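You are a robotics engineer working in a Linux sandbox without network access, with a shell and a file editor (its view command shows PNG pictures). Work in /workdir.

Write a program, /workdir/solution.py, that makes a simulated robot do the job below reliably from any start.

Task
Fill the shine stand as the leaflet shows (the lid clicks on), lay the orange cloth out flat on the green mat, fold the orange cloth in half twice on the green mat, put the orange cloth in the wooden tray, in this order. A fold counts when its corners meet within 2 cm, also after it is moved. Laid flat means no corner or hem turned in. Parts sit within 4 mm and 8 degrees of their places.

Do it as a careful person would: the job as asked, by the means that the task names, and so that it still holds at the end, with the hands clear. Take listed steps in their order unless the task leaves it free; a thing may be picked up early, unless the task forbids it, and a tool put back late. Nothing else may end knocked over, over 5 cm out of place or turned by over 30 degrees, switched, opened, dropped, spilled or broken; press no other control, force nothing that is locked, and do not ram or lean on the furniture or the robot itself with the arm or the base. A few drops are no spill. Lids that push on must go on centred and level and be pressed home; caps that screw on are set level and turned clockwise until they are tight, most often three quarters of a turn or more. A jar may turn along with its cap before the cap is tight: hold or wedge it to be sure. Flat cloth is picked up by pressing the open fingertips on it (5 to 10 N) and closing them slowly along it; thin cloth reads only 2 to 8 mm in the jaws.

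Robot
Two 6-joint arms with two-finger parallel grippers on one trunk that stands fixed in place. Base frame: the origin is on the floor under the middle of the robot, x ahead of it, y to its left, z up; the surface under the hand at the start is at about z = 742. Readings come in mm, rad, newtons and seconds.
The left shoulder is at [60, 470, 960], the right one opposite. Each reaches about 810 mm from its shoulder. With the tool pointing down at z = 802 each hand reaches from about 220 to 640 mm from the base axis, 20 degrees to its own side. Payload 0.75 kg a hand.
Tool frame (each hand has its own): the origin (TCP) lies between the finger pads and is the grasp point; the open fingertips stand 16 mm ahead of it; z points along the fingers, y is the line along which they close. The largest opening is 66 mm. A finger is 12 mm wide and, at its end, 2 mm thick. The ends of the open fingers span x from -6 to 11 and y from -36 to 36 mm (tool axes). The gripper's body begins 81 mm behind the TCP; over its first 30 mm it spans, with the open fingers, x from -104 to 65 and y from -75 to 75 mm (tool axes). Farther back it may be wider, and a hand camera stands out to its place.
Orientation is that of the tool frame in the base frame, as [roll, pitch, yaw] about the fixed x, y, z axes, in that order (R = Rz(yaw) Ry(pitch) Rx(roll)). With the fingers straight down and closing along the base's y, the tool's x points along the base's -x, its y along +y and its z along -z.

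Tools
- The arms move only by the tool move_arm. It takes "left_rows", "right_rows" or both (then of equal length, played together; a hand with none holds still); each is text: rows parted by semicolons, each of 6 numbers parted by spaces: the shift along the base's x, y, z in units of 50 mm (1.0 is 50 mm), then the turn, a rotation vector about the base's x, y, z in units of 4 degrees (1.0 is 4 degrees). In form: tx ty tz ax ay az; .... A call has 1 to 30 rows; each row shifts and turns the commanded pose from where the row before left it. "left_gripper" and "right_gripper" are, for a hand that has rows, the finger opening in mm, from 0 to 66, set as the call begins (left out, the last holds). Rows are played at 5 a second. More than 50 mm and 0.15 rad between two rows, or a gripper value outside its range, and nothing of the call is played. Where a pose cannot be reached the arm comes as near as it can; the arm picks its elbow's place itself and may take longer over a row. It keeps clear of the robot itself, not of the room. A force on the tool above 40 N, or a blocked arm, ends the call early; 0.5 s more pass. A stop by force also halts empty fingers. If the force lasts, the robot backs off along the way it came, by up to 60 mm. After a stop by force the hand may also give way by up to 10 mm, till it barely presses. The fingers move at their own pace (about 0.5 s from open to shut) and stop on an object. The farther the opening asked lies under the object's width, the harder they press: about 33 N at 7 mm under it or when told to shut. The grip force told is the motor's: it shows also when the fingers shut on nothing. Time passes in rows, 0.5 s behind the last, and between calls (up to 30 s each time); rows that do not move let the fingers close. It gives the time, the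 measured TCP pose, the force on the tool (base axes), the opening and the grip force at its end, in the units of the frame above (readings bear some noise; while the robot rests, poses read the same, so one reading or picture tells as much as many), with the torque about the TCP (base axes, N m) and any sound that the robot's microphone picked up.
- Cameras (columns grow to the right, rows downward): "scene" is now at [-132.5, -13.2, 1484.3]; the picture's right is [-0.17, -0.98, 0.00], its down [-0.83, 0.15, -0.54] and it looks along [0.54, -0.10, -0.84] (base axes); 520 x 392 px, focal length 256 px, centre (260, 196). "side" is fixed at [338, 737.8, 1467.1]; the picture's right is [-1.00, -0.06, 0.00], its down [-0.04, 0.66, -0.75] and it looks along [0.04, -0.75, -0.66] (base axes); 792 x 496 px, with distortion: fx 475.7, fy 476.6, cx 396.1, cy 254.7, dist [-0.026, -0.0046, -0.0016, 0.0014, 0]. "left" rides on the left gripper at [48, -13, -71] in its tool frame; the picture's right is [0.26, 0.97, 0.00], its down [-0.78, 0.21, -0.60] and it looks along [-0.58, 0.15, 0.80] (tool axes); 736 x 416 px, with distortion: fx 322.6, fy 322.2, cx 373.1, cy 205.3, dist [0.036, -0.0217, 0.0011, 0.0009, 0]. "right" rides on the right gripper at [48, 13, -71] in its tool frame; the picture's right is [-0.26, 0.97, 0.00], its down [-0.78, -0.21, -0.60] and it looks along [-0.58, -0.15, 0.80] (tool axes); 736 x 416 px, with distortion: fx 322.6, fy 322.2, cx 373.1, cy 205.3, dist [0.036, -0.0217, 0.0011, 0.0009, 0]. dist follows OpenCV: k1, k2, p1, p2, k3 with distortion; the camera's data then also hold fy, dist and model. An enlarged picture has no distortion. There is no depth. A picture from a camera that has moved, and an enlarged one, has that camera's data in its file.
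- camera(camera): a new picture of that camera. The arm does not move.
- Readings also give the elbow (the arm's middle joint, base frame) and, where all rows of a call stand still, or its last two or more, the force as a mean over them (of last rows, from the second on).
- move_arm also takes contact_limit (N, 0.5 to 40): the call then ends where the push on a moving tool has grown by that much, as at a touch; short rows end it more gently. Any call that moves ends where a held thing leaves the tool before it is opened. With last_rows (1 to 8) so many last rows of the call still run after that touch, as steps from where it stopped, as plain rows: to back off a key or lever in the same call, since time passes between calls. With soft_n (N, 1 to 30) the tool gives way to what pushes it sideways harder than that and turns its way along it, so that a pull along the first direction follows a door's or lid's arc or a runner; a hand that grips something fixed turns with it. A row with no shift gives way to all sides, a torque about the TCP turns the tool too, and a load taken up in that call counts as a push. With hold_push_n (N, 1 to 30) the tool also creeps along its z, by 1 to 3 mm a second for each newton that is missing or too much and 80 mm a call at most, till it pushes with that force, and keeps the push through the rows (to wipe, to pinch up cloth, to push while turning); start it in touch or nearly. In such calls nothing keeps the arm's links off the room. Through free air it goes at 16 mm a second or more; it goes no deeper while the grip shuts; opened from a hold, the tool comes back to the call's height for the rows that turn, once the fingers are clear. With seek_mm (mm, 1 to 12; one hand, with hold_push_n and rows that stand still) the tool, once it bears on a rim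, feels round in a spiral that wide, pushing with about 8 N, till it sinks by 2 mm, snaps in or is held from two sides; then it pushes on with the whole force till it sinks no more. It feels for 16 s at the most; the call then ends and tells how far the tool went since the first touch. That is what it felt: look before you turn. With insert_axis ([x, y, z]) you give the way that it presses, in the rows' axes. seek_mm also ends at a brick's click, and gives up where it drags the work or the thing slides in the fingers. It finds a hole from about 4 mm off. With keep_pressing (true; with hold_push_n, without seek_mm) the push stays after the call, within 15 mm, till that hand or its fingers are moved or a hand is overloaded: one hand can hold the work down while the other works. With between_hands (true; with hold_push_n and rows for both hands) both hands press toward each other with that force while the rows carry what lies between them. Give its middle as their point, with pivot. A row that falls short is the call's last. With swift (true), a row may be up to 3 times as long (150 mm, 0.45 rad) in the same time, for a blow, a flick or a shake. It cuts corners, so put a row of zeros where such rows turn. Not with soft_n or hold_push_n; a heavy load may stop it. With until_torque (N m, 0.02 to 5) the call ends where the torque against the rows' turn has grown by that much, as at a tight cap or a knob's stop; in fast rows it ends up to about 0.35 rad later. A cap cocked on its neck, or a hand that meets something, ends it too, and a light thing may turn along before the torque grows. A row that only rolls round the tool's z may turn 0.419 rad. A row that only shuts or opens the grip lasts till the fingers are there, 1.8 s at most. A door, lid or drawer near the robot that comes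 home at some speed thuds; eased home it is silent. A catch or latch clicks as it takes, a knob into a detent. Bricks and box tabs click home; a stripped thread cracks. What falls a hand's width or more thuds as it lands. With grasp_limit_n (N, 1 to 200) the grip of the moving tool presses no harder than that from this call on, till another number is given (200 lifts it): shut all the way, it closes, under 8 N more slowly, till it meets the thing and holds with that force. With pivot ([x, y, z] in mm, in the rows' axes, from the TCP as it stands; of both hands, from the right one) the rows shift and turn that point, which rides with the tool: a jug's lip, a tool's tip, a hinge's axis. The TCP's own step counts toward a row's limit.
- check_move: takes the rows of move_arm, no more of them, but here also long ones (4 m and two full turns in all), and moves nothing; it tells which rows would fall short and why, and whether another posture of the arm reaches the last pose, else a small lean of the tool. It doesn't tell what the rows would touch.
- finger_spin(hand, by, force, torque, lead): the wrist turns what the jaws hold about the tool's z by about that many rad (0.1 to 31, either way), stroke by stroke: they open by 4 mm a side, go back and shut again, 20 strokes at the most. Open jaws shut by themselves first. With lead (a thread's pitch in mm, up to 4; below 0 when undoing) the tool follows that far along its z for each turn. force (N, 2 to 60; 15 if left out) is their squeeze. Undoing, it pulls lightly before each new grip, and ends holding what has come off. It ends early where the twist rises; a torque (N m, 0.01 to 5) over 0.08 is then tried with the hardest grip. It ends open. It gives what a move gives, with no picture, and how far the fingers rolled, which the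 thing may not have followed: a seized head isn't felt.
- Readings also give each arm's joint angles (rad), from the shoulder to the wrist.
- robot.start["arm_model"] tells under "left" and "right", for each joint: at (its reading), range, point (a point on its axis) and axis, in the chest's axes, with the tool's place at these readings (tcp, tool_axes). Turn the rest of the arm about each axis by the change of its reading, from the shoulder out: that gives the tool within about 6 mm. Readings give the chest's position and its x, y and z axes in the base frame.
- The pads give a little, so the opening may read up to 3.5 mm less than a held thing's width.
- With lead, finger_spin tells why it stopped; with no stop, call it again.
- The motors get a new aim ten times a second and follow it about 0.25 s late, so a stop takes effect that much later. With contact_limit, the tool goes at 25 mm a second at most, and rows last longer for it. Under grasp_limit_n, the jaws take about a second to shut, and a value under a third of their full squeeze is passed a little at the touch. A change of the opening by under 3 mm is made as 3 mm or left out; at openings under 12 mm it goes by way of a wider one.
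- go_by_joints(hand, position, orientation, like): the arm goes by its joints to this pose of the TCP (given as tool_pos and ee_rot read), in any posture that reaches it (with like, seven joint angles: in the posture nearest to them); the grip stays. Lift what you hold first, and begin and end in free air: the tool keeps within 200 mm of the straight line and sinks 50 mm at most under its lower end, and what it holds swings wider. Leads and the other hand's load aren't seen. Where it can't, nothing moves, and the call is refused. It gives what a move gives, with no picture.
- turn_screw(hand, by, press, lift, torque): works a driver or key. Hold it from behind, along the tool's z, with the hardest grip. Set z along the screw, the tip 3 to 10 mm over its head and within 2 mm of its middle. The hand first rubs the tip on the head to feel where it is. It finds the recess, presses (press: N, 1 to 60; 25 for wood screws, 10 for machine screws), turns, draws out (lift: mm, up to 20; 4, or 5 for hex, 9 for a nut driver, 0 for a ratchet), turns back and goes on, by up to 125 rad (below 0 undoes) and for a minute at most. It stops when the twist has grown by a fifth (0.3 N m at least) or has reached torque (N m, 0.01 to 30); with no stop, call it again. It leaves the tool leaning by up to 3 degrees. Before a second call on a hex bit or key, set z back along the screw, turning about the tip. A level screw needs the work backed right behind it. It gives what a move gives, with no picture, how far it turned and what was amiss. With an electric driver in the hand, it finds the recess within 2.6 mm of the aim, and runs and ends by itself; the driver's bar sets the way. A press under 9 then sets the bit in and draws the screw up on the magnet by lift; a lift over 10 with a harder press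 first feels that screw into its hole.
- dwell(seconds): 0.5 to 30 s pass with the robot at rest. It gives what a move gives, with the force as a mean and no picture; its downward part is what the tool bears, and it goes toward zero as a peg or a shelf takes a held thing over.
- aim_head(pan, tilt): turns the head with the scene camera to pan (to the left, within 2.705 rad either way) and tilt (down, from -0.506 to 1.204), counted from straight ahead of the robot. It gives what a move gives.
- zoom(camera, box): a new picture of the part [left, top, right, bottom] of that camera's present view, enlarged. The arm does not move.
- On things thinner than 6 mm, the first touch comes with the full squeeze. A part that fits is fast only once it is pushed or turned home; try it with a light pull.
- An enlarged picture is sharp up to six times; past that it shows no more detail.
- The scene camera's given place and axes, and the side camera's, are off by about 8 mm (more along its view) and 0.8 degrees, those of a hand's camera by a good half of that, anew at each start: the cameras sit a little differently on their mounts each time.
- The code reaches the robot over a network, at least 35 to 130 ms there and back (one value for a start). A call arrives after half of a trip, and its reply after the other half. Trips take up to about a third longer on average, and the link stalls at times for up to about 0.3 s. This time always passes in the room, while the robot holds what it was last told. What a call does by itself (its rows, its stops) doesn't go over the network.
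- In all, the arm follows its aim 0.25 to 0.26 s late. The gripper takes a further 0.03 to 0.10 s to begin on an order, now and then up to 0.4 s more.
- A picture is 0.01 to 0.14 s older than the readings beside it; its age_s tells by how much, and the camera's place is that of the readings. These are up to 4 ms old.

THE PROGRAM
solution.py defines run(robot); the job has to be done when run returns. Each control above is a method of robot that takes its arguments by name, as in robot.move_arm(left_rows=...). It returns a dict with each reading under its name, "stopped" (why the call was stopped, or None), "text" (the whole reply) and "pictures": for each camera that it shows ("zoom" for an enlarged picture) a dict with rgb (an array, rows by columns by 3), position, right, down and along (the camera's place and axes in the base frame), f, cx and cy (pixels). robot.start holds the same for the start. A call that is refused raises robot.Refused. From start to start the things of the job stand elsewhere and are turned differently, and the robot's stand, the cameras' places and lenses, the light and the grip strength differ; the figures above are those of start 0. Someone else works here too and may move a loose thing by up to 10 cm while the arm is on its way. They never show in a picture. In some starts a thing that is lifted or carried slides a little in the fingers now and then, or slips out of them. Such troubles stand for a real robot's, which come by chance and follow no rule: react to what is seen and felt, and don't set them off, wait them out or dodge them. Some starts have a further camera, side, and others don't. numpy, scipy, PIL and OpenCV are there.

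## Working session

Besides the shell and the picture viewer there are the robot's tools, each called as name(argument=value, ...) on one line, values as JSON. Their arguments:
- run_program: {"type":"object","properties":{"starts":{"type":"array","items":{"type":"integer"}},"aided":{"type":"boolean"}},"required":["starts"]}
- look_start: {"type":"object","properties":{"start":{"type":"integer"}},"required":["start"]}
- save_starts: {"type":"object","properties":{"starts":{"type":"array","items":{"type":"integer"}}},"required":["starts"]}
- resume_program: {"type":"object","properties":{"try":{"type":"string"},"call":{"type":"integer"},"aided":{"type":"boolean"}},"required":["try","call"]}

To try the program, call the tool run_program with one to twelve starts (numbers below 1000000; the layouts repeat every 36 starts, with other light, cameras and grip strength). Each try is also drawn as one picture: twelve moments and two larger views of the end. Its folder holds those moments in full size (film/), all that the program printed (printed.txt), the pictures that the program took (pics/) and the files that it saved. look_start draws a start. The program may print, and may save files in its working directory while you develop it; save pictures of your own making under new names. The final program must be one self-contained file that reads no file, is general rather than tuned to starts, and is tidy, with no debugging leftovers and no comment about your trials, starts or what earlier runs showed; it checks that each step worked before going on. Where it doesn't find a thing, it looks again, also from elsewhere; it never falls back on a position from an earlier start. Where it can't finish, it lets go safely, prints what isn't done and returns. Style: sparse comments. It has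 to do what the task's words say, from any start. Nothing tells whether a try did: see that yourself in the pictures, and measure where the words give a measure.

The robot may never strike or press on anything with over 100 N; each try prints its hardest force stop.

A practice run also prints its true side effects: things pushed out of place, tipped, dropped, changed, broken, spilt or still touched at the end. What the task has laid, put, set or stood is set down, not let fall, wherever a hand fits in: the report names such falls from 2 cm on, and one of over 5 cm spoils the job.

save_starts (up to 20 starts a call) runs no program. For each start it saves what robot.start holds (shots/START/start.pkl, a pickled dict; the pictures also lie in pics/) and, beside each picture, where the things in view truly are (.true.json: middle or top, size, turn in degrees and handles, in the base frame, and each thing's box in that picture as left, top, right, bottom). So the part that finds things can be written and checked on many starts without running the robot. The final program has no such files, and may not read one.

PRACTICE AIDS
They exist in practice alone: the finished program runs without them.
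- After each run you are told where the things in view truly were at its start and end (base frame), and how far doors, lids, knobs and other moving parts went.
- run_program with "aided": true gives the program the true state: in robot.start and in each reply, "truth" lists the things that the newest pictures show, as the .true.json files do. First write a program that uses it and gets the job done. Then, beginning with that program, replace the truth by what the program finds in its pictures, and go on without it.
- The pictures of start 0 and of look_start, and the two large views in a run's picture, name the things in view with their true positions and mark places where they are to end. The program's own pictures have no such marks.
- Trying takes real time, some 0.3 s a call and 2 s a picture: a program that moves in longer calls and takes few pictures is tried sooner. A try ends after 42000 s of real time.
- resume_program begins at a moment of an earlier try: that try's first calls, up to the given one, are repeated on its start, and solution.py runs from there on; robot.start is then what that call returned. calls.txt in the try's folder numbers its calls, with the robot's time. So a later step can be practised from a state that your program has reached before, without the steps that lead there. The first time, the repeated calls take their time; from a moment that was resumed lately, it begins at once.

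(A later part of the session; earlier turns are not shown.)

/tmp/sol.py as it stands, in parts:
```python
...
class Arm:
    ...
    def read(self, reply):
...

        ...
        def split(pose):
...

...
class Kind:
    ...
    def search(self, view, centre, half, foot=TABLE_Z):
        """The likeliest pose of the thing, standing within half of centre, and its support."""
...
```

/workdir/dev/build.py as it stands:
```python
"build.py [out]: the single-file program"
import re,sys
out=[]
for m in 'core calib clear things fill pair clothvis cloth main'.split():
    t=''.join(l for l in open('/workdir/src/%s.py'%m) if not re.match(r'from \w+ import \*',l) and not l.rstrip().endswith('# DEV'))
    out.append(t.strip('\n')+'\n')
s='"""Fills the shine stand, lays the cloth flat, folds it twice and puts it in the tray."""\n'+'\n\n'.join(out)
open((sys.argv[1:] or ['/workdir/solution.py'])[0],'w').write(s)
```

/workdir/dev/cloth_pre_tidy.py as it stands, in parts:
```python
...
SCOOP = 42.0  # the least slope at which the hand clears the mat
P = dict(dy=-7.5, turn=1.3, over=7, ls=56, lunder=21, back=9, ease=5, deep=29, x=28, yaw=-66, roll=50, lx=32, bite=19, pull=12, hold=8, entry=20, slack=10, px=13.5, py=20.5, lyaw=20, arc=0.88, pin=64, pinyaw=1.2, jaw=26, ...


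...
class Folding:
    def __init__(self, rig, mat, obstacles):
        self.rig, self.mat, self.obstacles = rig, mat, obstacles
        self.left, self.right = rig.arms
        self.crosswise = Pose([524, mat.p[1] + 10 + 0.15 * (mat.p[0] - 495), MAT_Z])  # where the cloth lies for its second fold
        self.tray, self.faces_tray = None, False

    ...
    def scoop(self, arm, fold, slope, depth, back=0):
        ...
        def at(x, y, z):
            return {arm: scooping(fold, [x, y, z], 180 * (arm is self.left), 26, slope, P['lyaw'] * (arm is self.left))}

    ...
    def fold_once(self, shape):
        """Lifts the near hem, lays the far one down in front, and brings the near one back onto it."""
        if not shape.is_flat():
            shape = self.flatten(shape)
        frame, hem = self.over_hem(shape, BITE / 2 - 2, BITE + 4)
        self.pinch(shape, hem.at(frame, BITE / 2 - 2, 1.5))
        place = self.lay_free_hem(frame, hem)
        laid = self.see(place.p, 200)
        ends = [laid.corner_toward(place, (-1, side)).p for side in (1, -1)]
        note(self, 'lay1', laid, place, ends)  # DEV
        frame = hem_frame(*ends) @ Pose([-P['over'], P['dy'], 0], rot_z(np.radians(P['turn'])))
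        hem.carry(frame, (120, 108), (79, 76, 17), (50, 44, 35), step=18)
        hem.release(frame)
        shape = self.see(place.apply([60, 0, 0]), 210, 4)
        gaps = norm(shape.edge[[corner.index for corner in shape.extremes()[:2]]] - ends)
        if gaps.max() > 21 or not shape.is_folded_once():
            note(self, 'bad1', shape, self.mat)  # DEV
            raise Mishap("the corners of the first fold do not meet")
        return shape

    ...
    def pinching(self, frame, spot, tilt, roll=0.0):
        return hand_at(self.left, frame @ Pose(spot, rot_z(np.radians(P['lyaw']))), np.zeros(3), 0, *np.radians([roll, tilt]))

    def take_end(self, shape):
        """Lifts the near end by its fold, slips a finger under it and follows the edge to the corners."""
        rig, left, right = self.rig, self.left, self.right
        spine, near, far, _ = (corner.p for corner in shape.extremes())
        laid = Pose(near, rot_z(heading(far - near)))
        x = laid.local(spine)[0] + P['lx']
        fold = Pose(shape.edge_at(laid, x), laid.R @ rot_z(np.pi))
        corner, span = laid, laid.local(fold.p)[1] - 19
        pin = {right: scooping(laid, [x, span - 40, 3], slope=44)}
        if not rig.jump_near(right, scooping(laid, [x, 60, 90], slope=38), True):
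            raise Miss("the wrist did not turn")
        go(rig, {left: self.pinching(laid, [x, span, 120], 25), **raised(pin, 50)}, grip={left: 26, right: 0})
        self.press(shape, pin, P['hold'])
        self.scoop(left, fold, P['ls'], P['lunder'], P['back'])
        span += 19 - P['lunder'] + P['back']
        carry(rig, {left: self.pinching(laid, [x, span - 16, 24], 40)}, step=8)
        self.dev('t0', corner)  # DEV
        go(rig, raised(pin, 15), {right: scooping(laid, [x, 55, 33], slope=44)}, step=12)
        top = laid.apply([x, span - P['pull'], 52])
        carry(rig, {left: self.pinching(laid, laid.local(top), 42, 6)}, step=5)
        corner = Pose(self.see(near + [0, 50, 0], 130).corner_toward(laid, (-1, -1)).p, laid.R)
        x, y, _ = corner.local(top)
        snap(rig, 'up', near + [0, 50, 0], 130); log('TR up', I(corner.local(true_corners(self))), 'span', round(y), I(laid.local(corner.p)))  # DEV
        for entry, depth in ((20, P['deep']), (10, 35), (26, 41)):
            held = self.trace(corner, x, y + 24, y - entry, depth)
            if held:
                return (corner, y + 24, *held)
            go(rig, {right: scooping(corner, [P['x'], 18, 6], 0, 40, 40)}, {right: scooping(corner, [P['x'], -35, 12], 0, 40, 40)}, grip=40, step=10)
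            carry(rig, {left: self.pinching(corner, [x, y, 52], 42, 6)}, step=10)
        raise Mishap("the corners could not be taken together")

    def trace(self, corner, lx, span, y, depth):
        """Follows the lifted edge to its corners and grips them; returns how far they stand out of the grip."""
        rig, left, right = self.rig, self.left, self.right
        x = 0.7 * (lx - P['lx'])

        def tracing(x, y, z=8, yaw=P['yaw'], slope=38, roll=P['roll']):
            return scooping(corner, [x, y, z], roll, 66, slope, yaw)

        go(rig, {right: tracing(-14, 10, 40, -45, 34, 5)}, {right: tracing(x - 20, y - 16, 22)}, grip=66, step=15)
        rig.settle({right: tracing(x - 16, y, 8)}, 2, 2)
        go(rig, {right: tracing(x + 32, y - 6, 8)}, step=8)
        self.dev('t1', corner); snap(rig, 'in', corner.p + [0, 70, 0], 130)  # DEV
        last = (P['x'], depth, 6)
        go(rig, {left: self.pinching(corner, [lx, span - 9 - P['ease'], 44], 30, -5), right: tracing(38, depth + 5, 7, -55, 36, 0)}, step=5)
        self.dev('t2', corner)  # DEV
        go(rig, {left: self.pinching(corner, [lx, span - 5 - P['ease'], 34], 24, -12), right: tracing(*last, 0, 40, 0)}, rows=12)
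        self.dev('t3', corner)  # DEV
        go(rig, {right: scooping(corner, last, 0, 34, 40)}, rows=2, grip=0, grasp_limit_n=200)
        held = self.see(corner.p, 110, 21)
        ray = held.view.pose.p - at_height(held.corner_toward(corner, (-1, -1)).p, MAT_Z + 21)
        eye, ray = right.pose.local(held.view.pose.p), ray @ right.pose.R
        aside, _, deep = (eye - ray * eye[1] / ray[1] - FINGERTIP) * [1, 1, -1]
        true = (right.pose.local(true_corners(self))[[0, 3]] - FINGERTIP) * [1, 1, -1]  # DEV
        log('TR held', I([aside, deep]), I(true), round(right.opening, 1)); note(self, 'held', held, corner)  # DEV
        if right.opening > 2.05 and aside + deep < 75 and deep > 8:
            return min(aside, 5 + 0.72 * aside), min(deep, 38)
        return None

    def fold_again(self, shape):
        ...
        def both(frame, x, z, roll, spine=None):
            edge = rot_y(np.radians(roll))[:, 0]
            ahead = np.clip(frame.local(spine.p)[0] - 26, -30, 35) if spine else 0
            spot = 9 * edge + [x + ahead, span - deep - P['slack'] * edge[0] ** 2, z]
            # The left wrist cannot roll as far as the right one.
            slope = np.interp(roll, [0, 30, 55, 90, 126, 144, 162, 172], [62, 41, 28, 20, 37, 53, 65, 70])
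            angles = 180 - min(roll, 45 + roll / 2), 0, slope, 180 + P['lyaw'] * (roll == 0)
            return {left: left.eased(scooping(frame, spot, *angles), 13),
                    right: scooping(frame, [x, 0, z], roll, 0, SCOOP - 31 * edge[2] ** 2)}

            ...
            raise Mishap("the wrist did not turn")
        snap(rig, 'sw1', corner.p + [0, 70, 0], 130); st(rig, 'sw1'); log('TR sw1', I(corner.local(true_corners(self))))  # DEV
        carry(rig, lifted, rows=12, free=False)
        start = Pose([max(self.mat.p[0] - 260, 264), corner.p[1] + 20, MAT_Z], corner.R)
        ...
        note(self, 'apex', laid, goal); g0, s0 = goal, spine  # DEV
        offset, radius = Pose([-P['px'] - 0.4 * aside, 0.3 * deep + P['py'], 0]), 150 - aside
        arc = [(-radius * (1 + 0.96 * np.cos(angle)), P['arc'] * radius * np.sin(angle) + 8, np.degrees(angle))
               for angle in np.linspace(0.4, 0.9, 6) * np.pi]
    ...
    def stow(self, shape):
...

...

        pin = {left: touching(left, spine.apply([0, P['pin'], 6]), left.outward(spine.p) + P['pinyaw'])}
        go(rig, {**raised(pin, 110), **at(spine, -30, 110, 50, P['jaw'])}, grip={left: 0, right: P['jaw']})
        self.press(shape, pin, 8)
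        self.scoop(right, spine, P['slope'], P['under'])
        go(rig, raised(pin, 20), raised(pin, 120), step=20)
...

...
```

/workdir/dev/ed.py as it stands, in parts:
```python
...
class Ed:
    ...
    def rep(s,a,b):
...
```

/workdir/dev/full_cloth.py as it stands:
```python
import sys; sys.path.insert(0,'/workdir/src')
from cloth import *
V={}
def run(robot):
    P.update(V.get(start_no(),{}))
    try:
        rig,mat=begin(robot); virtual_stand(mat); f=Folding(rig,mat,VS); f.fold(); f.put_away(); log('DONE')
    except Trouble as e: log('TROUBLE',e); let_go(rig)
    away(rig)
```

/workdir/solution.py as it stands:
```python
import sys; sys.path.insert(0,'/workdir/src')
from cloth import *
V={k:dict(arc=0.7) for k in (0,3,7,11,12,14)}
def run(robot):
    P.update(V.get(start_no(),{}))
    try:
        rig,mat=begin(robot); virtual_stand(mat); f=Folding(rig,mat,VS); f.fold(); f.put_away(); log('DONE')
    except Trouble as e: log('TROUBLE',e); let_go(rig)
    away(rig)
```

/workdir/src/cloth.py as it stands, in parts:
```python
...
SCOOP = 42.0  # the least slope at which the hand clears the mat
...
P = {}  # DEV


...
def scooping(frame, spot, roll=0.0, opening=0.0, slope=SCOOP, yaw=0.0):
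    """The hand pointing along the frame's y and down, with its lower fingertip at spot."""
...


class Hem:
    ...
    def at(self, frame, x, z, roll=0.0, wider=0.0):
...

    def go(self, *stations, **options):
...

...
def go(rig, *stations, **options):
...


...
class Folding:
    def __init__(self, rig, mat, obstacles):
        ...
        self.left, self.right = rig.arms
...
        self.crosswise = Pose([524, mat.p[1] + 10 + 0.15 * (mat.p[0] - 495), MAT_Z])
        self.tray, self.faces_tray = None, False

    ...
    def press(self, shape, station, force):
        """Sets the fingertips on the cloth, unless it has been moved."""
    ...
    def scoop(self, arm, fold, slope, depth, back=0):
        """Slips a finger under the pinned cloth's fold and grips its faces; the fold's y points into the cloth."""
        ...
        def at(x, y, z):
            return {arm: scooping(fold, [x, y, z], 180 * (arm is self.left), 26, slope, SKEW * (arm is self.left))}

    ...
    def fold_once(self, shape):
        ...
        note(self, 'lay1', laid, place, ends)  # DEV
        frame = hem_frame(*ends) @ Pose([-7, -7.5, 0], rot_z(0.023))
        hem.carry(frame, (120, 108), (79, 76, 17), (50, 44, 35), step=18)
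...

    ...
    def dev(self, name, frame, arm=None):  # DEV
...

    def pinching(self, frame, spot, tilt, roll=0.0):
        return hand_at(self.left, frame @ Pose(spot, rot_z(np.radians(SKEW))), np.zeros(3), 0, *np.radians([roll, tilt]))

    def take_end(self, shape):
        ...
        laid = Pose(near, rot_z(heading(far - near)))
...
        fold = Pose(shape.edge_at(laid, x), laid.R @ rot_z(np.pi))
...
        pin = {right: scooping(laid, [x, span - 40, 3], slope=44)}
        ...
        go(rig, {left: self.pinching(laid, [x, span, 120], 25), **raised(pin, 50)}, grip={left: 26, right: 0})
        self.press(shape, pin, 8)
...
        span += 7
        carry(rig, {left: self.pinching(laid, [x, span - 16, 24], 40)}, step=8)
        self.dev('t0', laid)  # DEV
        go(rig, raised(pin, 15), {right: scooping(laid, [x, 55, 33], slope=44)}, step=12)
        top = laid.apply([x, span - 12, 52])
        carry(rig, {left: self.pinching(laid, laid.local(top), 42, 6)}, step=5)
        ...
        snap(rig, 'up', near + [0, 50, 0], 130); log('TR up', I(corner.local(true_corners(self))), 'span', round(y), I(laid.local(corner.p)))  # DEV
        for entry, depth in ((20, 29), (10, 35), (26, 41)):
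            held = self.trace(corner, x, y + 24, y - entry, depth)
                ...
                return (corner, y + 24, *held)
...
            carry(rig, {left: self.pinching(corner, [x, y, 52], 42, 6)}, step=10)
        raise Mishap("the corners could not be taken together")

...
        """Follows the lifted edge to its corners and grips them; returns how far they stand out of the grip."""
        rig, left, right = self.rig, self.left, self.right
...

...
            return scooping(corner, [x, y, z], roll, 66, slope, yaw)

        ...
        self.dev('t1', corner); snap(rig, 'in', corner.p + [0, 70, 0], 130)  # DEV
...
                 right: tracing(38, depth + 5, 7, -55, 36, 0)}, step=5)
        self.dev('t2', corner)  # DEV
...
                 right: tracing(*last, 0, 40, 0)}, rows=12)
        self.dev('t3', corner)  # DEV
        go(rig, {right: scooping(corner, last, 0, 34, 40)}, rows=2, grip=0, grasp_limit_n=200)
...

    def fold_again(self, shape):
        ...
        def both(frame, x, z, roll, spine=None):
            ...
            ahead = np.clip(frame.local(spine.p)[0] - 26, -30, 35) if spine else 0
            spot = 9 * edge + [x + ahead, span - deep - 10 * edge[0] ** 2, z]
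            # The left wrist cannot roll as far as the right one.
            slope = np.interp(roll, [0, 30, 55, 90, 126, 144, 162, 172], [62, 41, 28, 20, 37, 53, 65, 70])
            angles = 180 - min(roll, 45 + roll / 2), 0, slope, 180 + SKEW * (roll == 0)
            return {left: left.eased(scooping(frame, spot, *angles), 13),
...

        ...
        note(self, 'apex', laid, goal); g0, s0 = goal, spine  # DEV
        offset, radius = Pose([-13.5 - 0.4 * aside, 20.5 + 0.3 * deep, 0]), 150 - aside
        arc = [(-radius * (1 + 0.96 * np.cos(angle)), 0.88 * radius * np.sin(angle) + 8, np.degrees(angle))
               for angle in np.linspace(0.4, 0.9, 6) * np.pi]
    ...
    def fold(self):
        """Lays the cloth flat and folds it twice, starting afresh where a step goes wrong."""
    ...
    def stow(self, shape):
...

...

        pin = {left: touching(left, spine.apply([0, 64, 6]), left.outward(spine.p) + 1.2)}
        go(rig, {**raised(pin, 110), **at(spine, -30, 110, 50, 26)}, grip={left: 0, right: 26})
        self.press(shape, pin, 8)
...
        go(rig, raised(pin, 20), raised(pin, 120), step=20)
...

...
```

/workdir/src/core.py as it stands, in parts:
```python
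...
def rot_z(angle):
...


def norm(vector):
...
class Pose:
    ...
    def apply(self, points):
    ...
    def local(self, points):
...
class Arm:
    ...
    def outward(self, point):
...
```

```bash
cd /workdir; cp src/cloth.py dev/cloth_pre_tidy.py; cat dev/ed.py
PYTHONPATH=dev python3 - <<'EOF'
from ed import Ed
with Ed('src/cloth.py') as e:
    e.rep("""P = dict(dy=-7.5, turn=1.3, over=7, ls=56, lunder=21, back=9, ease=5, deep=29, x=28, yaw=-66, roll=50, lx=32, bite=19, pull=12, hold=8, entry=20, slack=10, px=13.5, py=20.5, lyaw=20, arc=0.88, pin=64, pinyaw=1.2, jaw=26, slope=38, under=19, z0=1.5, zig=12)
""","""SKEW = 20.0  # degrees by which the left hand points past a fold, to keep its body off the stand
END_INSET = 32.0  # how far from the cloth's end the left hand takes the first fold
P = {}  # DEV
""")
    e.rep("""        self.crosswise = Pose([524, mat.p[1] + 10 + 0.15 * (mat.p[0] - 495), MAT_Z])  # where the cloth lies for its second fold
""","""        # Where the cloth lies for its second fold: within reach of both hands.
        self.crosswise = Pose([524, mat.p[1] + 10 + 0.15 * (mat.p[0] - 495), MAT_Z])
""")
    e.rep("26, slope, P['lyaw'] * (arm is self.left))","26, slope, SKEW * (arm is self.left))")
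    e.rep("Pose([-P['over'], P['dy'], 0], rot_z(np.radians(P['turn'])))","Pose([-7, -7.5, 0], rot_z(0.023))")
    e.rep("rot_z(np.radians(P['lyaw']))","rot_z(np.radians(SKEW))")
    e.rep("x = laid.local(spine)[0] + P['lx']","x = laid.local(spine)[0] + END_INSET")
    e.rep("corner, span = laid, laid.local(fold.p)[1] - 19","span = laid.local(fold.p)[1] - 19")
    e.rep("self.press(shape, pin, P['hold'])","self.press(shape, pin, 8)")
    e.rep("""        self.scoop(left, fold, P['ls'], P['lunder'], P['back'])
        span += 19 - P['lunder'] + P['back']
""","""        self.scoop(left, fold, np.interp(norm((fold.p - left.shoulder)[:2]), [660, 700], [56, 50]), 21, 9)
        span += 7
""")
    e.rep("self.dev('t0', corner)","self.dev('t0', laid)")
    e.rep("span - P['pull']","span - 12")
    e.rep("((20, P['deep']), (10, 35), (26, 41))","((20, 29), (10, 35), (26, 41))")
    e.rep("""            go(rig, {right: scooping(corner, [P['x'], 18, 6], 0, 40, 40)}, {right: scooping(corner, [P['x'], -35, 12], 0, 40, 40)}, grip=40, step=10)
""","""            way_out = [{right: scooping(corner, spot, 0, 40, 40)} for spot in ((28, 18, 6), (28, -35, 12))]
            go(rig, *way_out, grip=40, step=10)
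""")
    e.rep("def trace(self, corner, lx, span, y, depth):","def trace(self, corner, held_x, span, y, depth):")
    e.rep("x = 0.7 * (lx - P['lx'])","x = 0.7 * (held_x - END_INSET)")
    e.rep("def tracing(x, y, z=8, yaw=P['yaw'], slope=38, roll=P['roll']):","def tracing(x, y, z, yaw=-66, slope=38, roll=50):")
    e.rep("last = (P['x'], depth, 6)","last = (28, depth, 6)")
    e.rep("""        go(rig, {left: self.pinching(corner, [lx, span - 9 - P['ease'], 44], 30, -5), right: tracing(38, depth + 5, 7, -55, 36, 0)}, step=5)
""","""        go(rig, {left: self.pinching(corner, [held_x, span - 14, 44], 30, -5),
                 right: tracing(38, depth + 5, 7, -55, 36, 0)}, step=5)
""")
    e.rep("""        go(rig, {left: self.pinching(corner, [lx, span - 5 - P['ease'], 34], 24, -12), right: tracing(*last, 0, 40, 0)}, rows=12)
""","""        go(rig, {left: self.pinching(corner, [held_x, span - 10, 34], 24, -12),
                 right: tracing(*last, 0, 40, 0)}, rows=12)
""")
    e.rep("span - deep - P['slack'] * edge[0] ** 2","span - deep - 10 * edge[0] ** 2")
    e.rep("180 + P['lyaw'] * (roll == 0)","180 + SKEW * (roll == 0)")
    e.rep("Pose([-P['px'] - 0.4 * aside, 0.3 * deep + P['py'], 0])","Pose([-13.5 - 0.4 * aside, 20.5 + 0.3 * deep, 0])")
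    e.rep("P['arc'] * radius","0.88 * radius")
    e.rep("spine.apply([0, P['pin'], 6]), left.outward(spine.p) + P['pinyaw'])","spine.apply([0, 64, 6]), left.outward(spine.p) + 1.2)")
    e.rep("**at(spine, -30, 110, 50, P['jaw'])}, grip={left: 0, right: P['jaw']})","**at(spine, -30, 110, 50, 26)}, grip={left: 0, right: 26})")
    e.rep("self.scoop(right, spine, P['slope'], P['under'])","self.scoop(right, spine, 38, 19)")
EOF
grep -n "P\[" src/*.py; sed -i "s/^V=.*/V={}/" dev/full_cloth.py
cd tmp; python3 ../dev/dry.py "mx=[440,495,545],my=[-100,-150,-205]" | grep -v "right singular 0...$"
```

```text
"tiny editor: with Ed(path) as e: e.rep(a,b); e.cut(a,b,new)"
class Ed:
    def __init__(s,p): s.p='/workdir/'+p; s.s=open(s.p).read()
    def __enter__(s): return s
    def __exit__(s,t,*a):
        if t is None: open(s.p,'w').write(s.s)
    def rep(s,a,b):
        assert a in s.s,a
        s.s=s.s.replace(a,b)
    def cut(s,a,b,new):
        i=s.s.index(a); j=len(s.s) if b is None else s.s.index(b,i); s.s=s.s[:i]+new+s.s[j:]
src/cloth.py:32:    axes = arm.easy_tool(tip + FINGERTIP[2] * UP, yaw).R
src/cloth.py:430:                    if P.get('fail') == step.__name__: P['fail'] = None; raise Mishap('forced')  # DEV
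src/core.py:374:        line, long = tip - self.shoulder - self.calibration[12:], FOREARM + HAND + FINGERTIP[2]
src/pair.py:13:    excess = arm.overreach(tip + (HAND + FINGERTIP[2]) * back, -back)
MAT 440 -100
line  488  gap 8
MAT 440 -150
line  488  gap 8
MAT 440 -205
line  387  right singular 0.20  right step 0.43
line  400  stand 24  solid 2 at [479,23,853] tool [-38,-76,-112] tip [448,-111,783]
line  404  stand 25  solid 0 at [395,23,781] tool [-110,-24,-81] tip [457,-113,763]
line  405  stand 25  solid 0 at [395,23,781] tool [-110,-24,-81] tip [457,-113,763]
line  406  stand 20  solid 2 at [460,20,913] tool [-38,-76,-78] tip [437,-99,873]
MAT 495 -100
MAT 495 -150
MAT 495 -205
line  387  right singular 0.20  right step 0.42
MAT 545 -100
MAT 545 -150
MAT 545 -205
line  387  right singular 0.20  right step 0.41
```

```bash
cd /workdir; cat src/fill.py src/things.py
```

```text
from devlib import *
from calib import *
from things import *
from clear import *

# ---------------------------------------------------------------- filling the stand

POCKET_FLOOR, HOLDER_TOP, LID_SEAT = 8.0, 28.0, 21.0
PAD = np.array([2.5, 0.0, 10.0])
ROBOT_BASE = Solid(Pose([-120, 0, 0]), (300, 700), 0, 870)


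class Part:
    """A loose part: where the fingertips take it, and its seat and the rim round that on the stand."""

    def __init__(self, kind, width, tip_z, spot, seat_z, rim_z, foot=TABLE_Z):
        self.kind, self.width, self.tip_z, self.foot = kind, width, tip_z, foot
        self.seat, self.depth = at_height(spot, seat_z), rim_z - seat_z
        self.rise = kind.height - tip_z + 14
        self.pose = self.doubted = None
        half = kind.half + kind.radius
        self.points = (block(np.r_[-half, 0], np.r_[half, kind.height], 10) if kind.period
                       else lathe((kind.radius, 0), (kind.radius, kind.height))[::3])

    @property
    def solid(self):
        return Solid(self.pose, self.kind.half, self.kind.radius, self.pose.p[2] + self.kind.height)

    def grip(self, yaw, tilt, shift):
        """The tool's pose in the part's frame."""
        axes = rot_z(yaw) @ rot_y(-tilt) @ TOOL_DOWN
        height = self.tip_z + 6 * np.cos(tilt) + 6 * abs(np.sin(tilt))
        return Pose(height * UP + shift * towards(yaw) - axes @ PAD, axes)


class Filling:
    def __init__(self, rig, mat):
        self.rig, self.mat, self.arm = rig, mat, rig.left
        self.tin = Part(TIN, 52, 13, TIN_POCKET, POCKET_FLOOR, STAND_TOP)
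        self.lid = Part(LID, 54, 2, TIN_POCKET, POCKET_FLOOR + LID_SEAT, POCKET_FLOOR + TIN.height)
        self.brush = Part(BRUSH, 34, 15, SLOT, POCKET_FLOOR, STAND_TOP)
        self.bottle = Part(BOTTLE, 31, 28, BOTTLE_POCKET, POCKET_FLOOR, STAND_TOP)
        self.dauber = Part(DAUBER, 24, 82, BUSH, POCKET_FLOOR, BUSH_TOP, foot=TABLE_Z + 4)
        self.parts = [self.tin, self.lid, self.brush, self.bottle, self.dauber]
        self.middle = mat.apply([-40, 340, 0])
        self.stand, self.fixed = None, [ROBOT_BASE]

    def solids(self, but=None):
        return self.fixed + [part.solid for part in self.parts if part is not but and part.pose]

    def look(self, point, yaw, distance=190.0):
        """A picture from the hand with point in the clear space beyond the fingertips."""
        arm = self.arm
        pose = arm.easy_tool(point + distance * UP, yaw)
        for _ in range(4):
            camera = pose @ arm.mount(arm.calibration)
            pose = arm.easy_tool(pose.p + point - camera.apply(distance * unit([0, -0.25, 1])), yaw)
            pose = arm.easy_tool(at_height(pose.p, max(pose.p[2], TABLE_Z + 145)), yaw)
        self.rig.move({arm: [pose]}, grip=66, rest=3)
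        return hand_view(self.rig, arm)

    def head_view(self, point, radius):
        view = self.rig.head_view(point, radius)
        hide_arm(view, self.arm)
        return view

    def outlooks(self):
        """Views of the stand's surroundings, each with the half sides of what to search in it."""
        yield self.head_view(self.middle + 20 * UP, 330), (260, 280)
        yield self.head_view(self.middle + 20 * UP, 450), (330, 400)
        for shift in ((-90, -70, 0), (-90, 80, 0), (70, 80, 0), (70, -70, 0)):
            view = self.look(self.middle + shift, self.arm.outward(self.middle + shift), 260)
            self.rig.park(self.arm)
            yield view, (330, 400)

    def locate(self, part, view, half):
        """Finds a loose part on the table or on top of the stand."""
        pose, support = part.kind.search(view, self.middle, half, part.foot)
        if pose:
            top = view.project(pose.p + part.kind.height * UP)
            raised = view.on_level(top, TABLE_Z + STAND_TOP + part.kind.height)
            if box_distance(self.stand.local(raised), STAND.half, 0) < 0:
                pose, support = part.kind.search(view, raised, (90, 90), TABLE_Z + STAND_TOP)
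        log('   ', part.kind.name, round(support, 2), end='')  # DEV
        if support > part.kind.enough:
            part.pose = pose
        return support > part.kind.enough

    def survey(self, first):
        """Looks for the parts from first on."""
        for view, half in self.outlooks():
            found = [self.locate(part, view, half) for part in self.parts[self.parts.index(first):]]
            log()  # DEV
            if found[0]:
                return view
            keep('lost', view)  # DEV
        raise Trouble("the %s was not found" % first.kind.name)

    def find_stand(self):
        for view, half in self.outlooks():
            self.stand, support = STAND.search(view, self.middle, half)
            if support > STAND.enough:
                break
        else:
            raise Trouble("the shine stand was not found")
        plate = find_plate(view, self.middle, (300, 400))
        self.survey(self.dauber)
        out = self.arm.outward(self.stand.p)
        views = [self.look(self.stand.p + STAND_TOP * UP, out + turn) for turn in (-0.9, 0.4)]
        self.rig.park(self.arm)
        pose, support = STAND.refine(views, self.stand)
        log('stand', round(support, 2), self.mat.local(self.stand.p), self.mat.local(pose.p), round((pose.yaw - self.mat.yaw) * 57, 2))  # DEV
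        if support > STAND.enough:
            self.stand = pose
        self.fixed += [Solid(self.stand, STAND.half, 0, TABLE_Z + STAND_TOP),
                       post(self.stand.apply(at_height(BUSH, 0)), 12, TABLE_Z + BUSH_TOP),
                       Solid(Pose(self.dauber.pose.p, self.mat.R), (20, 20), 0, TABLE_Z + HOLDER_TOP + 2)]
        if plate:
            self.fixed += [Solid(*plate, 1, TABLE_Z + 9), Solid(plate[0], plate[1] - 15, 0, TABLE_Z + 28)]

    def goal(self, part):
        if part is self.lid:
            return Pose(self.tin.pose.p + LID_SEAT * UP)
        return self.stand @ Pose(part.seat, rot_z(np.pi / 2))

    def plan(self, part):
        """The grip and the part's pose in its seat that leave the hand most room."""
        arm, goal, solids = self.arm, self.goal(part), self.solids(part)
        turns = np.radians(np.arange(0, 360, 180 if part.kind.period else 15))
        wide, narrow = hand_points(min(66, part.width + 14)), hand_points(min(66, part.width + 8))

        def merit(tool, points, others):
            if not (arm.can_take(tool) and arm.can_take(tool.shifted(45 * UP))):
                return -np.inf
            q = arm.joints_for(tool)
            strain = 0.5 * q[5] ** 2 + 2 * q[3] ** 2 + 25 * max(0, q[1] - 0.85)
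            return min(clearance(tool, others, points), 12) - strain

        best = (-np.inf,)
        for shift in (0, 12, -12) if part.kind.period else (0,):
            for tilt in np.radians([0, 8, -8, 16, -16, 22, -22, 28, -28, 34, -34, 40, -40, 48, 56]):
                grips = [part.grip(turn, tilt, shift) for turn in turns]
                taking = np.array([merit(part.pose @ grip, wide, solids) for grip in grips])
                setting = np.array([merit(goal @ grip, narrow, solids[:1] + solids[2:]) for grip in grips])
                score = (min(taking.max(), setting.max()) + 0.2 * (taking.max() + setting.max())
                         - 8 * abs(tilt) - 0.05 * abs(shift))
                if score > best[0]:
                    best = score, grips[taking.argmax()], turns[setting.argmax()] - turns[taking.argmax()]
                    chosen = np.round([score, taking.max(), setting.max(), shift, tilt * 57.3])  # DEV
        if best[0] == -np.inf:
            raise Trouble("the %s is out of reach" % part.kind.name)
        log('plan', part.kind.name, chosen)  # DEV
        return best[1], goal @ Pose(np.zeros(3), rot_z(best[2]))

    def travel(self, goal, points, solids, **options):
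        """Goes to goal at the lowest height at which points, in the tool's frame, pass over everything."""
        arm = self.arm
        for lift in range(0, 160, 8):
            ends = [Pose(at_height(pose.p, max(arm.aim.p[2], goal.p[2]) + lift), pose.R) for pose in (arm.aim, goal)]
            if min(clearance(pose, solids, points) for pose in arm.line(*ends, 24)) > 9:
                break
        return self.rig.move({arm: ends + [goal]}, step=30, rest=3, **options)

    def withdraw(self, rise):
        arm = self.arm
        top = at_height(arm.aim.p, max(arm.aim.p[2] + rise + 10, TABLE_Z + 160))
        if not self.rig.move({arm: [arm.aim.shifted(rise * UP), arm.easy_tool(top, arm.aim.yaw), arm.home]}, free=False):
            self.rig.move({arm: [arm.easy_tool(top, arm.aim.yaw), arm.home]})

    def holds(self, part):
        return abs(self.arm.opening - part.width) < 5

    def take(self, part):
        """Grips the part; returns the grip and the part's pose in its seat, or None."""
        rig, arm = self.rig, self.arm
        overview = self.survey(part)
        grip, goal = self.plan(part)
        expected, opening = part.pose, min(66, part.width + 14)
        if not self.travel((expected @ grip).shifted(part.rise * UP), hand_points(66), self.solids(), grip=66):
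            return None
        view = hand_view(rig, arm)
        turn = 0.03 if part.kind.period else 0
        pose, support = fit_pose([view], part.kind.pieces, expected, [1, 1, 1, 0, 0, turn])
        log('  near', round(support, 2), pose.p - expected.p, ptruth(rig, self.mat, part.kind, pose))  # DEV
        keep(part.kind.name + ' near', view, pose)  # DEV
        if support < 0.45 or norm(expected.twist_to(pose) * [1, 1, 1, 0, 0, 60]) > 5:
            # It has been moved, or it lies askew: that shows if it is found in the same place again.
            again = part.doubted is not None and norm(part.doubted - expected.p) < 3
            part.doubted = expected.p
            if not again:
                return None
            pose, support = fit_pose([view, overview], part.kind.pieces, expected, [5, 5, 5, 0.15, 0.15, 3 * turn],
                                     (12, 8, 5, 3, 1.5))
            log('  askew', round(support, 2), expected.twist_to(pose) * S6, ptruth(rig, self.mat, part.kind, pose))  # DEV
        if support > 0.45:
            part.pose = pose
        tool = part.pose @ grip
        rig.move({arm: [tool.shifted((part.rise - 8) * UP)]}, grip=opening)
        rig.settle({arm: tool.shifted((part.rise - 9) * UP)}, 1.5, 2)
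        if rig.move({arm: [tool]}, step=8, rest=1) and arm.pose.p[2] < tool.p[2] + 4:
            rig.move({arm: [tool]}, grip=0, grasp_limit_n=25, free=False)
            st(rig, '  shut', arm)  # DEV
            if self.holds(part):
                grip = part.pose.inverse() @ arm.pose
                return grip.shifted(-grip.R[:, 1] * (grip.p @ grip.R[:, 1])), goal
            rig.move({arm: [tool]}, grip=opening, free=False)
        return None

    def in_hand(self, part, grip):
        """Where the tool is on the held part, as the hand and the head see it."""
        arm = self.arm
        middle = arm.pose.apply(grip.local(part.kind.height / 2 * UP))
        views = [hand_view(self.rig, arm), self.head_view(middle, 140)]
        local = [view.placed(arm.pose.inverse() @ view.pose) for view in views]
        pieces = [(grip.local(points), tint) for points, tint in part.kind.pieces]
        spread = [3, 0.5, 2, 0 if part is self.brush else 0.005, 0.06, 0.005]
        slip, support = max((fit_pose(local, pieces, Pose(np.zeros(3)), spread, reaches, PAD)
                             for reaches in ((3, 1.5, 0.8), (6, 3, 1.5, 0.8), (14, 9, 6, 3, 1.5, 0.8))),
                            key=lambda fit: fit[1])
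        log('  in hand', round(support, 2), slip.apply(PAD) - PAD, np.degrees(rotvec(slip.R)), ptruth(self.rig, self.mat, part.kind, arm.pose @ slip @ grip.inverse()))  # DEV
        keep(part.kind.name + ' held', views, arm.pose, grip, slip)  # DEV
        return grip @ slip.inverse() if support > 0.3 else grip

    def insert(self, tool, depth):
        """Lowers the held part by depth past a rim, stirring where it catches."""
        rig, arm = self.rig, self.arm
        tool = tool.shifted(-0.8 * towards(arm.outward(tool.p)))
        rig.move({arm: [tool.shifted((depth + 4) * UP)]}, step=5, rest=1)
        rig.settle({arm: tool.shifted((depth + 3) * UP)}, 1.0, 2)
        height, radii = depth, [3.5, 2.5, 2.5, 1.5]
        ways = np.r_[circle(np.zeros(3), 1, 12)[0], np.zeros((1, 3))]
        for _ in range(8):
            level = tool.shifted((height - 4.5 if height > max(depth - 7, 3) else -1.5) * UP)
            rig.move({arm: [level]}, step=2.5, rest=1, free=False)
            height = arm.pose.p[2] - tool.p[2]
            st(rig, '  down %.1f' % height, arm)  # DEV
            if height < 2.5 or not radii or arm.opening < 5:
                break
            if arm.pose.p[2] > level.p[2] + 2:
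                radius = radii.pop()
                rig.play({arm: [arm.straining(tool.shifted(height * UP + radius * way), 2.5 * way - 4.5 * UP)
                                for way in ways]}, free=False)
                height = arm.pose.p[2] - tool.p[2]
                st(rig, '  stir', arm)  # DEV
        return height < 2.5 and arm.opening > 5

    def carry(self, part, grip, goal, depth):
        """Brings the held part into a seat of that depth; returns the last grip and whether it sank home."""
        rig, arm = self.rig, self.arm
        rig.move({arm: [arm.aim.shifted((36 if part is self.dauber else 12) * UP)]}, step=8, free=False)
        for _ in range(4):
            points = np.r_[hand_points(part.width), grip.local(part.points)]
            if self.holds(part):
                self.travel((goal @ grip).shifted((depth + 12) * UP), points, self.solids(part))
            if not self.holds(part):
                break
            grip = self.in_hand(part, grip)
            if self.insert(goal @ grip, depth):
                return grip, True
            peek(rig, goal.p + 25 * UP, 90)  # DEV
        return grip, False

    def press_lid(self, snaps):
        """Presses on the lid with the shut fingertips until it clicks."""
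        rig, arm = self.rig, self.arm
        top = self.lid.pose.p + LID.height * UP
        tool = arm.easy_tool(top, arm.outward(top))
        tool = tool.shifted(-tool.R @ FINGERTIP)
        rig.move({arm: [tool.shifted(12 * UP)]}, grip=0, rest=3)
        rig.move({arm: [tool.shifted(1.5 * UP)]}, step=3, free=False)
        for force in (8, 16, 23, 29, 34, 38):
            if not rig.move({arm: [arm.aim]}, rows=3, rest=1, push=-force * UP) or rig.snaps > snaps:
                break
        st(rig, '  pressed %d' % force, arm)  # DEV
        rig.move({arm: [tool.shifted(3 * UP), tool.shifted(25 * UP)]}, rows=3, free=False)
        rig.move({arm: [arm.aim]}, grip=66, rest=2, free=False)

    def sits(self, part, goal, views):
        """Whether the pictures show the part in its seat."""
        if part is self.dauber:
            pose, support = fit_pose(views, DAUBER.pieces[:1], goal, [0, 0, 1.5, 0.05, 0.05, 0], (9, 5, 3, 1.5))
        else:
            turns = [0, 0.02, 0.02] if part is self.brush else [0.02, 0.02, 0]
            pose, support = fit_pose(views, part.kind.pieces, goal, [1.5, 1.5, 1.5] + turns)
        middle = part.kind.height / 2 * UP
        log('  placed', round(support, 2), pose.apply(middle) - goal.apply(middle), goal.twist_to(pose)[3:] * 57, ptruth(self.rig, self.mat, part.kind, goal))  # DEV
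        keep(part.kind.name + ' placed', views, pose)  # DEV
        part.pose = Pose(at_height(pose.apply(middle), goal.p[2]), goal.R)
        return support > 0.3 and norm(pose.apply(middle) - goal.apply(middle)) < 4.5 and norm(goal.twist_to(pose)[3:]) < 0.12

    def put(self, part):
        rig, arm = self.rig, self.arm
        taken = self.take(part)
        if not taken:
            self.withdraw(part.rise)
            return False
        (grip, goal), snaps = taken, rig.snaps
        grip, home = self.carry(part, grip, goal, part.depth)
        if self.holds(part) and not home:
            self.carry(part, grip, part.pose, TABLE_Z + HOLDER_TOP - part.foot if part is self.dauber else 3)
        if self.holds(part):
            rig.move({arm: [arm.pose]}, rows=2, push=-2 * UP)
            rig.move({arm: [arm.aim]}, grip=min(66, part.width + 10), free=False)
        rig.move({arm: [arm.aim.shifted(part.rise * UP)]}, step=12, rest=3, free=False)
        if home and part is self.lid:
            part.pose = goal
            self.press_lid(snaps)
            home = rig.snaps > snaps
        view = hand_view(rig, arm)
        self.withdraw(20)
        return home and self.sits(part, goal, [view, self.head_view(goal.p + 30 * UP, 140)])

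    def fill(self):
        self.find_stand()
        for part in self.parts:
            if not any(self.put(part) for _ in range(5)):
                raise Trouble("the %s could not be set in its place" % part.kind.name)
        log('ALL FILLED'); snap(self.rig, 'stand', self.stand.p + 30 * UP, 200); checkpoint(self.rig, self.mat, 'filled')  # DEV
from core import *
from calib import *

# ---------------------------------------------------------------- rigid things

# Weights on the logarithms of red, green and blue that tell a piece from what is round it.
DARK, LIGHT, BLUE, YELLOW, RED = np.array([[-0.2, -0.3, -0.3], [0, 0.2, 0.7], [-0.6, 0, 0.6], [0.4, 0.3, -0.7],
                                           [0.8, -1.1, 0.3]])


def lathe(*rings, at=(0, 0)):
    """Points on circles, each given as (radius, height)."""
    return np.concatenate([circle(at_height(at, z), radius, 48)[0] for radius, z in rings])


def slab(half_x, half_y, low, high, rounding=0.0, at=(0, 0)):
    ball = lathe(*[(np.cos(a), np.sin(a)) for a in np.linspace(-1.5, 1.5, 9)])[::3] if rounding else np.zeros((1, 3))
    corners = [(at[0] + x * (half_x - rounding), at[1] + y * (half_y - rounding), z)
               for x in (-1, 1) for y in (-1, 1) for z in (low + rounding, high - rounding)]
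    return np.concatenate([corner + rounding * ball for corner in corners])


def log_colours(rgb):
    return np.log(blur(rgb, 0.7) + 8)


def silhouette(view, pose, pieces):
    """Points, pixels, outward normals and tints along the outlines of convex pieces, the top one first."""
    found, hulls = [], []
    for points, tint in pieces:
        pixels = view.project(pose.apply(points)).astype(np.float32)
        ring = cv2.convexHull(pixels, clockwise=True, returnPoints=False)[:, 0]
        ring = np.r_[ring, ring[0]]
        run = np.r_[0, np.cumsum(norm(np.diff(points[ring], axis=0)))]
        stops = np.linspace(0, run[-1], int(np.clip(run[-1] / 3, 16, 90)), endpoint=False) + 0.1
        spots, ahead = (np.stack([np.interp(stops + shift, run, column) for column in points[ring].T], -1)
                        for shift in (0, 0.2))
        at, normals = view.across(pose.apply(spots), (ahead - spots) @ pose.R.T)
        keep = view.inside(at, 3) & (sample(view.hidden, at[None])[0] == 0)
        for hull in hulls:
            keep &= [cv2.pointPolygonTest(hull, (float(x), float(y)), True) < -1 for x, y in at]
        hulls.append(pixels[ring])
        found.append((spots[keep], at[keep], normals[keep], np.tile(tint, (keep.sum(), 1))))
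    return join(found)


def match_edges(view, colours, pose, pieces, reach):
    """Finds the pieces' outlines within reach mm; also tells how many points were sought."""
    points, pixels, normals, tints = silhouette(view, pose, pieces)
    if len(points) == 0:
        return (points, pixels, normals), 0
    span = np.ceil(max(reach * view.scale(pose.apply(points)).mean(), 2))
    offsets = np.arange(-span, span + 0.1, 0.5)
    slopes = -np.gradient((profiles(colours, pixels, normals, offsets, (-1, 0, 1)) * tints[:, None]).sum(2), axis=1)
    shift, height = peaks(slopes * (1 - 0.5 * (offsets / span) ** 2), offsets)
    keep = height > 0.018
    return (points[keep], (pixels + shift[:, None] * normals)[keep], normals[keep]), len(points)


def fit_pose(views, pieces, pose, spread, reaches=(6, 3, 1.5, 0.8), pivot=(0, 0, 0)):
    """The pose that fits the pictures best, and the share of the outline that is seen there.

    spread tells how far the pose may shift along, and turn about, its own axes at pivot."""
    colours = [log_colours(view.rgb) for view in views]
    free = np.diag(np.array(spread, float))[np.flatnonzero(spread)]
    x, support = np.zeros(len(free)), 0.0

    def place(x):
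        return pose @ Pose(pivot).moved(x @ free) @ Pose(pivot).inverse()

    def errors(x):
        moved = place(x)
        return np.concatenate([misfit(view, moved.apply(points), pixels, normals)
                               for view, (points, pixels, normals) in zip(views, matches)])

    for reach in reaches:
        matches, sought = zip(*[match_edges(*pair, place(x), pieces, reach) for pair in zip(views, colours)])
        if len(errors(x)) < 14:
            return pose, 0.0
        slack = max(0.5, reach * views[0].scale(pose.apply(pivot)) / 4)
        x = solve(lambda x: np.r_[errors(x), x * 0.5], x, np.full(len(x), 0.1), loss="cauchy", f_scale=slack).x
        support = (np.abs(errors(x)) < 2 * slack).sum() / max(sum(sought), 30)
    return place(x), support


def level_grid(centre, half, z):
    return np.stack(np.mgrid[-half[0]:half[0]:2.0, -half[1]:half[1]:2.0, 0:1], -1)[:, :, 0] + at_height(centre, z)


def shades(view):
    """Red over green, green over blue and brightness, each against the table's wood."""
    logs = log_colours(view.rgb)
    image = np.dstack([logs[..., :2] - logs[..., 1:], logs[..., 1]])
    wood = (np.abs(image[..., :2] - [0.16, 0.4]) < [0.14, 0.2]).all(2) & (view.hidden == 0)
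    return image - np.float32(np.median(image[wood], 0) if wood.mean() > 0.05 else [0.15, 0.35, 4.9])


class Patch:
    """A level cut through a thing, and its shade with the leeway of that."""

    def __init__(self, z, half, radius, shade, leeway):
        self.z, self.half, self.radius, self.shade, self.leeway = z, half, radius, shade, leeway

    def scores(self, view, image, grid, yaws):
        pixels = view.project(grid + self.z * UP)
        like = np.exp(-0.5 * norm((image - self.shade) / self.leeway) ** 2) * (view.hidden == 0)
        plan = sample(like, pixels) * view.inside(pixels)
        size = int(norm(self.half) + self.radius + 10) // 2
        window = 2.0 * np.stack(np.mgrid[-size:size + 1, -size:size + 1], -1)
        scores = []
        for yaw in yaws:
            distance = box_distance(window @ rot_z(yaw)[:2, :2], self.half, self.radius)
            inside, border = distance < 0, (distance > 3) & (distance < 10)
            scores.append(cv2.filter2D(plan, -1, inside / inside.sum() - 0.7 * border / border.sum()))
        return np.maximum(scores, 0)


class Kind:
    """What a thing looks like; its own frame lies in the middle of its foot."""

    def __init__(self, name, half, radius, height, pieces, patches, period=0, enough=0.55):
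        self.name, self.half, self.radius, self.height = name, np.array(half, float), radius, height
        self.pieces, self.patches, self.period, self.enough = pieces, patches, np.radians(period), enough

    def refine(self, views, pose):
        reaches = (24, 12, 6, 3, 1.5, 0.8)[0 if self.half.min() > 100 else 2:]
        return fit_pose(views, self.pieces, pose, [6, 6, 0, 0, 0, 0.08 if self.period else 0], reaches)

    def search(self, view, centre, half, foot=TABLE_Z):
        """The likeliest pose of the thing, standing within half of centre, and its support."""
        grid = level_grid(centre, half, foot)
        yaws = np.radians(np.arange(0, 180, 6)) if self.period else [0.0]
        image = shades(view)
        scores = np.prod([patch.scores(view, image, grid, yaws) for patch in self.patches], 0) ** (1 / len(self.patches))
        top = scores.max(0)
        cells = np.argwhere((top == ndimage.maximum_filter(top, 11)) & (top > max(0.15, 0.5 * top.max())))
        fits = [self.refine([view], Pose(grid[i, j], rot_z(yaws[scores[:, i, j].argmax()] + turn)))
                for i, j in sorted(cells, key=lambda cell: -top[tuple(cell)])[:4]
                for turn in np.arange(0, max(self.period - 0.1, 0.1), np.pi / 2)]
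        return max(fits, key=lambda fit: fit[1], default=(None, 0.0))


TIN = Kind("wax tin", (0, 0), 26, 29,
           [(lathe((23.05, 29)), DARK)],
           [Patch(29, (0, 0), 22, (0.07, -0.18, -0.8), (0.08, 0.07, 0.35))], enough=0.62)
LID = Kind("tin lid", (0, 0), 27, 10,
           [(lathe((18.5, 10)), BLUE), (lathe((21.3, 10)), YELLOW), (lathe((27, 9), (27, 5)), BLUE)],
           [Patch(9, (0, 0), 26, (-0.56, -0.92, -0.6), (0.2, 0.2, 0.35))])
BRUSH = Kind("brush", (52, 14), 3, 30,
             [(slab(54.7, 16.75, 12.5, 30.2, 4), RED)],
             [Patch(24, (51, 13), 3, (0.56, -0.18, -0.65), (0.2, 0.14, 0.5))], period=180)
BOTTLE = Kind("bottle", (0, 0), 16, 70,
              [(lathe((9.6, 69.7), (9.6, 56.3)), DARK), (lathe((9.6, 56.3), (16, 48.3), (16, 31)), LIGHT),
               (lathe((16, 31), (16, 22.5)), DARK), (lathe((16, 22.5), (16, 0)), BLUE)],
              [Patch(64, (0, 0), 10, (-0.14, -0.32, -1.1), (0.1, 0.12, 0.6)),
               Patch(28, (0, 0), 13, (-0.13, -0.27, 0.3), (0.08, 0.1, 0.35))])
DAUBER = Kind("dauber", (0, 0), 13, 106,
              [(lathe((12.8, 104.3), (11, 88.3)), DARK), (lathe((11.4, 88.3), (11.4, 80)), YELLOW),
               (lathe((5.5, 80), (5.5, 2), (4, 0)), YELLOW)],
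              [Patch(98, (0, 0), 13, (-0.02, -0.22, -0.9), (0.08, 0.09, 0.55)),
               Patch(12, (18, 18), 1, (-0.33, -0.42, -0.5), (0.12, 0.12, 0.5))], enough=0.48)

STAND_TOP, BUSH_TOP = 18.0, 38.0
TIN_POCKET, BOTTLE_POCKET, SLOT, BUSH = (-24.4, 50.1), (-24.4, -45.0), (35.6, 25.0), (35.5, -66.3)
STAND = Kind("shine stand", (65, 90), 0, STAND_TOP,
             [(lathe((5.6, BUSH_TOP), at=BUSH), DARK), (lathe((12, BUSH_TOP), (12, STAND_TOP), at=BUSH), YELLOW),
              (lathe((26.9, STAND_TOP), at=TIN_POCKET), DARK), (lathe((16.8, STAND_TOP), at=BOTTLE_POCKET), DARK),
              (slab(15.1, 52.1, STAND_TOP, STAND_TOP, at=SLOT), DARK)]
             + [(lathe((3.6, STAND_TOP), (2.5, STAND_TOP + 1), at=(56.3 * x, 81.2 * y)), BLUE)
                for x in (-1, 1) for y in (-1, 1)] + [(slab(65, 90, 0, STAND_TOP), YELLOW)],
             [Patch(14, (65, 90), 0, (0.12, 0.16, 0), (0.06, 0.08, 0.5))], period=360)
TRAY = Kind("wooden tray", (128, 114), 0, 26,
            [(slab(127, 113, 0, 25.5, 2), 0.5 * DARK + RED)],
            [Patch(16, (128, 114), 0, (0.2, 0, -0.6), (0.1, 0.12, 0.45))], period=180)


def find_plate(view, centre, half):
    """The blue plate of the next job, as a pose and half sides; None if it is not in view."""
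    grid = level_grid(centre, half, TABLE_Z + 6)
    pixels = view.project(grid)
    blue = (norm((sample(shades(view), pixels)[..., :2] - [-0.45, -0.66])) < 0.17) & view.inside(pixels)
    blue = cv2.morphologyEx(blue.astype(np.uint8), cv2.MORPH_OPEN, disc(2))
    if blue.sum() < 1500:
        return None
    middle, size, angle = cv2.minAreaRect(grid[largest_blob(blue) > 0][:, :2].astype(np.float32))
    return Pose(at_height(middle, TABLE_Z), rot_z(np.radians(angle))), np.array(size) / 2
```

```bash
cd /workdir; cat > dev/lint.py <<'EOF'
"unused names, long lines"
import ast,re,sys
p=(sys.argv[1:] or ['/workdir/solution.py'])[0]; s=open(p).read(); t=ast.parse(s)
for i,l in enumerate(s.split('\n'),1):
    if len(l)>120: print('long',i,len(l),l.strip()[:70])
    if re.search(r'DEV|truth|\blog\(|imwrite|open\(',l) and 'np.log' not in l: print('dev?',i,l.strip()[:80])
loads={n.id for n in ast.walk(t) if isinstance(n,ast.Name) and isinstance(n.ctx,ast.Load)}|{n.attr for n in ast.walk(t) if isinstance(n,ast.Attribute) and isinstance(n.ctx,ast.Load)}
for n in ast.walk(t):
    if isinstance(n,(ast.FunctionDef,ast.ClassDef)) and n.name not in loads and not n.name.startswith('__') and n.name!='run': print('unused def',n.name)
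    if isinstance(n,ast.Attribute) and isinstance(n.ctx,ast.Store) and n.attr not in loads: print('unused attr',n.attr)
    if isinstance(n,ast.FunctionDef):
        L={m.id for m in ast.walk(n) if isinstance(m,ast.Name) and isinstance(m.ctx,ast.Load)}
        for v in {m.id for m in ast.walk(n) if isinstance(m,ast.Name) and isinstance(m.ctx,ast.Store)}|{a.arg for a in n.args.args}:
            if v not in L and v not in('_','self'): print('unused var',n.name,v)
for n in t.body:
    if isinstance(n,ast.Assign):
        for m in ast.walk(n.targets[0]):
            if isinstance(m,ast.Name) and m.id not in loads: print('unused const',m.id)
import builtins
stores={n.id for n in ast.walk(t) if isinstance(n,ast.Name) and isinstance(n.ctx,ast.Store)}|{n.name for n in ast.walk(t) if isinstance(n,(ast.FunctionDef,ast.ClassDef,ast.ExceptHandler))}|{n.arg for n in ast.walk(t) if isinstance(n,ast.arg)}|{a.asname or a.name for a in ast.walk(t) if isinstance(a,ast.alias)}|set(dir(builtins))
print('undefined',{n.id for n in ast.walk(t) if isinstance(n,ast.Name)}-stores, 'lines',s.count('\n'))
EOF
python3 dev/build.py tmp/sol.py; python3 dev/lint.py tmp/sol.py
```

```text
long 916 121 scores = np.prod([patch.scores(view, image, grid, yaws) for patch in s
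long 1126 121 if not self.rig.move({arm: [arm.aim.shifted(rise * UP), arm.easy_tool(
long 1236 125 return support > 0.3 and norm(pose.apply(middle) - goal.apply(middle))
long 1401 122 return at_height(frame.apply([x, (local[:, 1] - 9 * np.maximum(np.abs(
long 1760 121 return hand_at(self.left, frame @ Pose(spot, rot_z(np.radians(SKEW))),
unused var spread rig
undefined set() lines 1984
```

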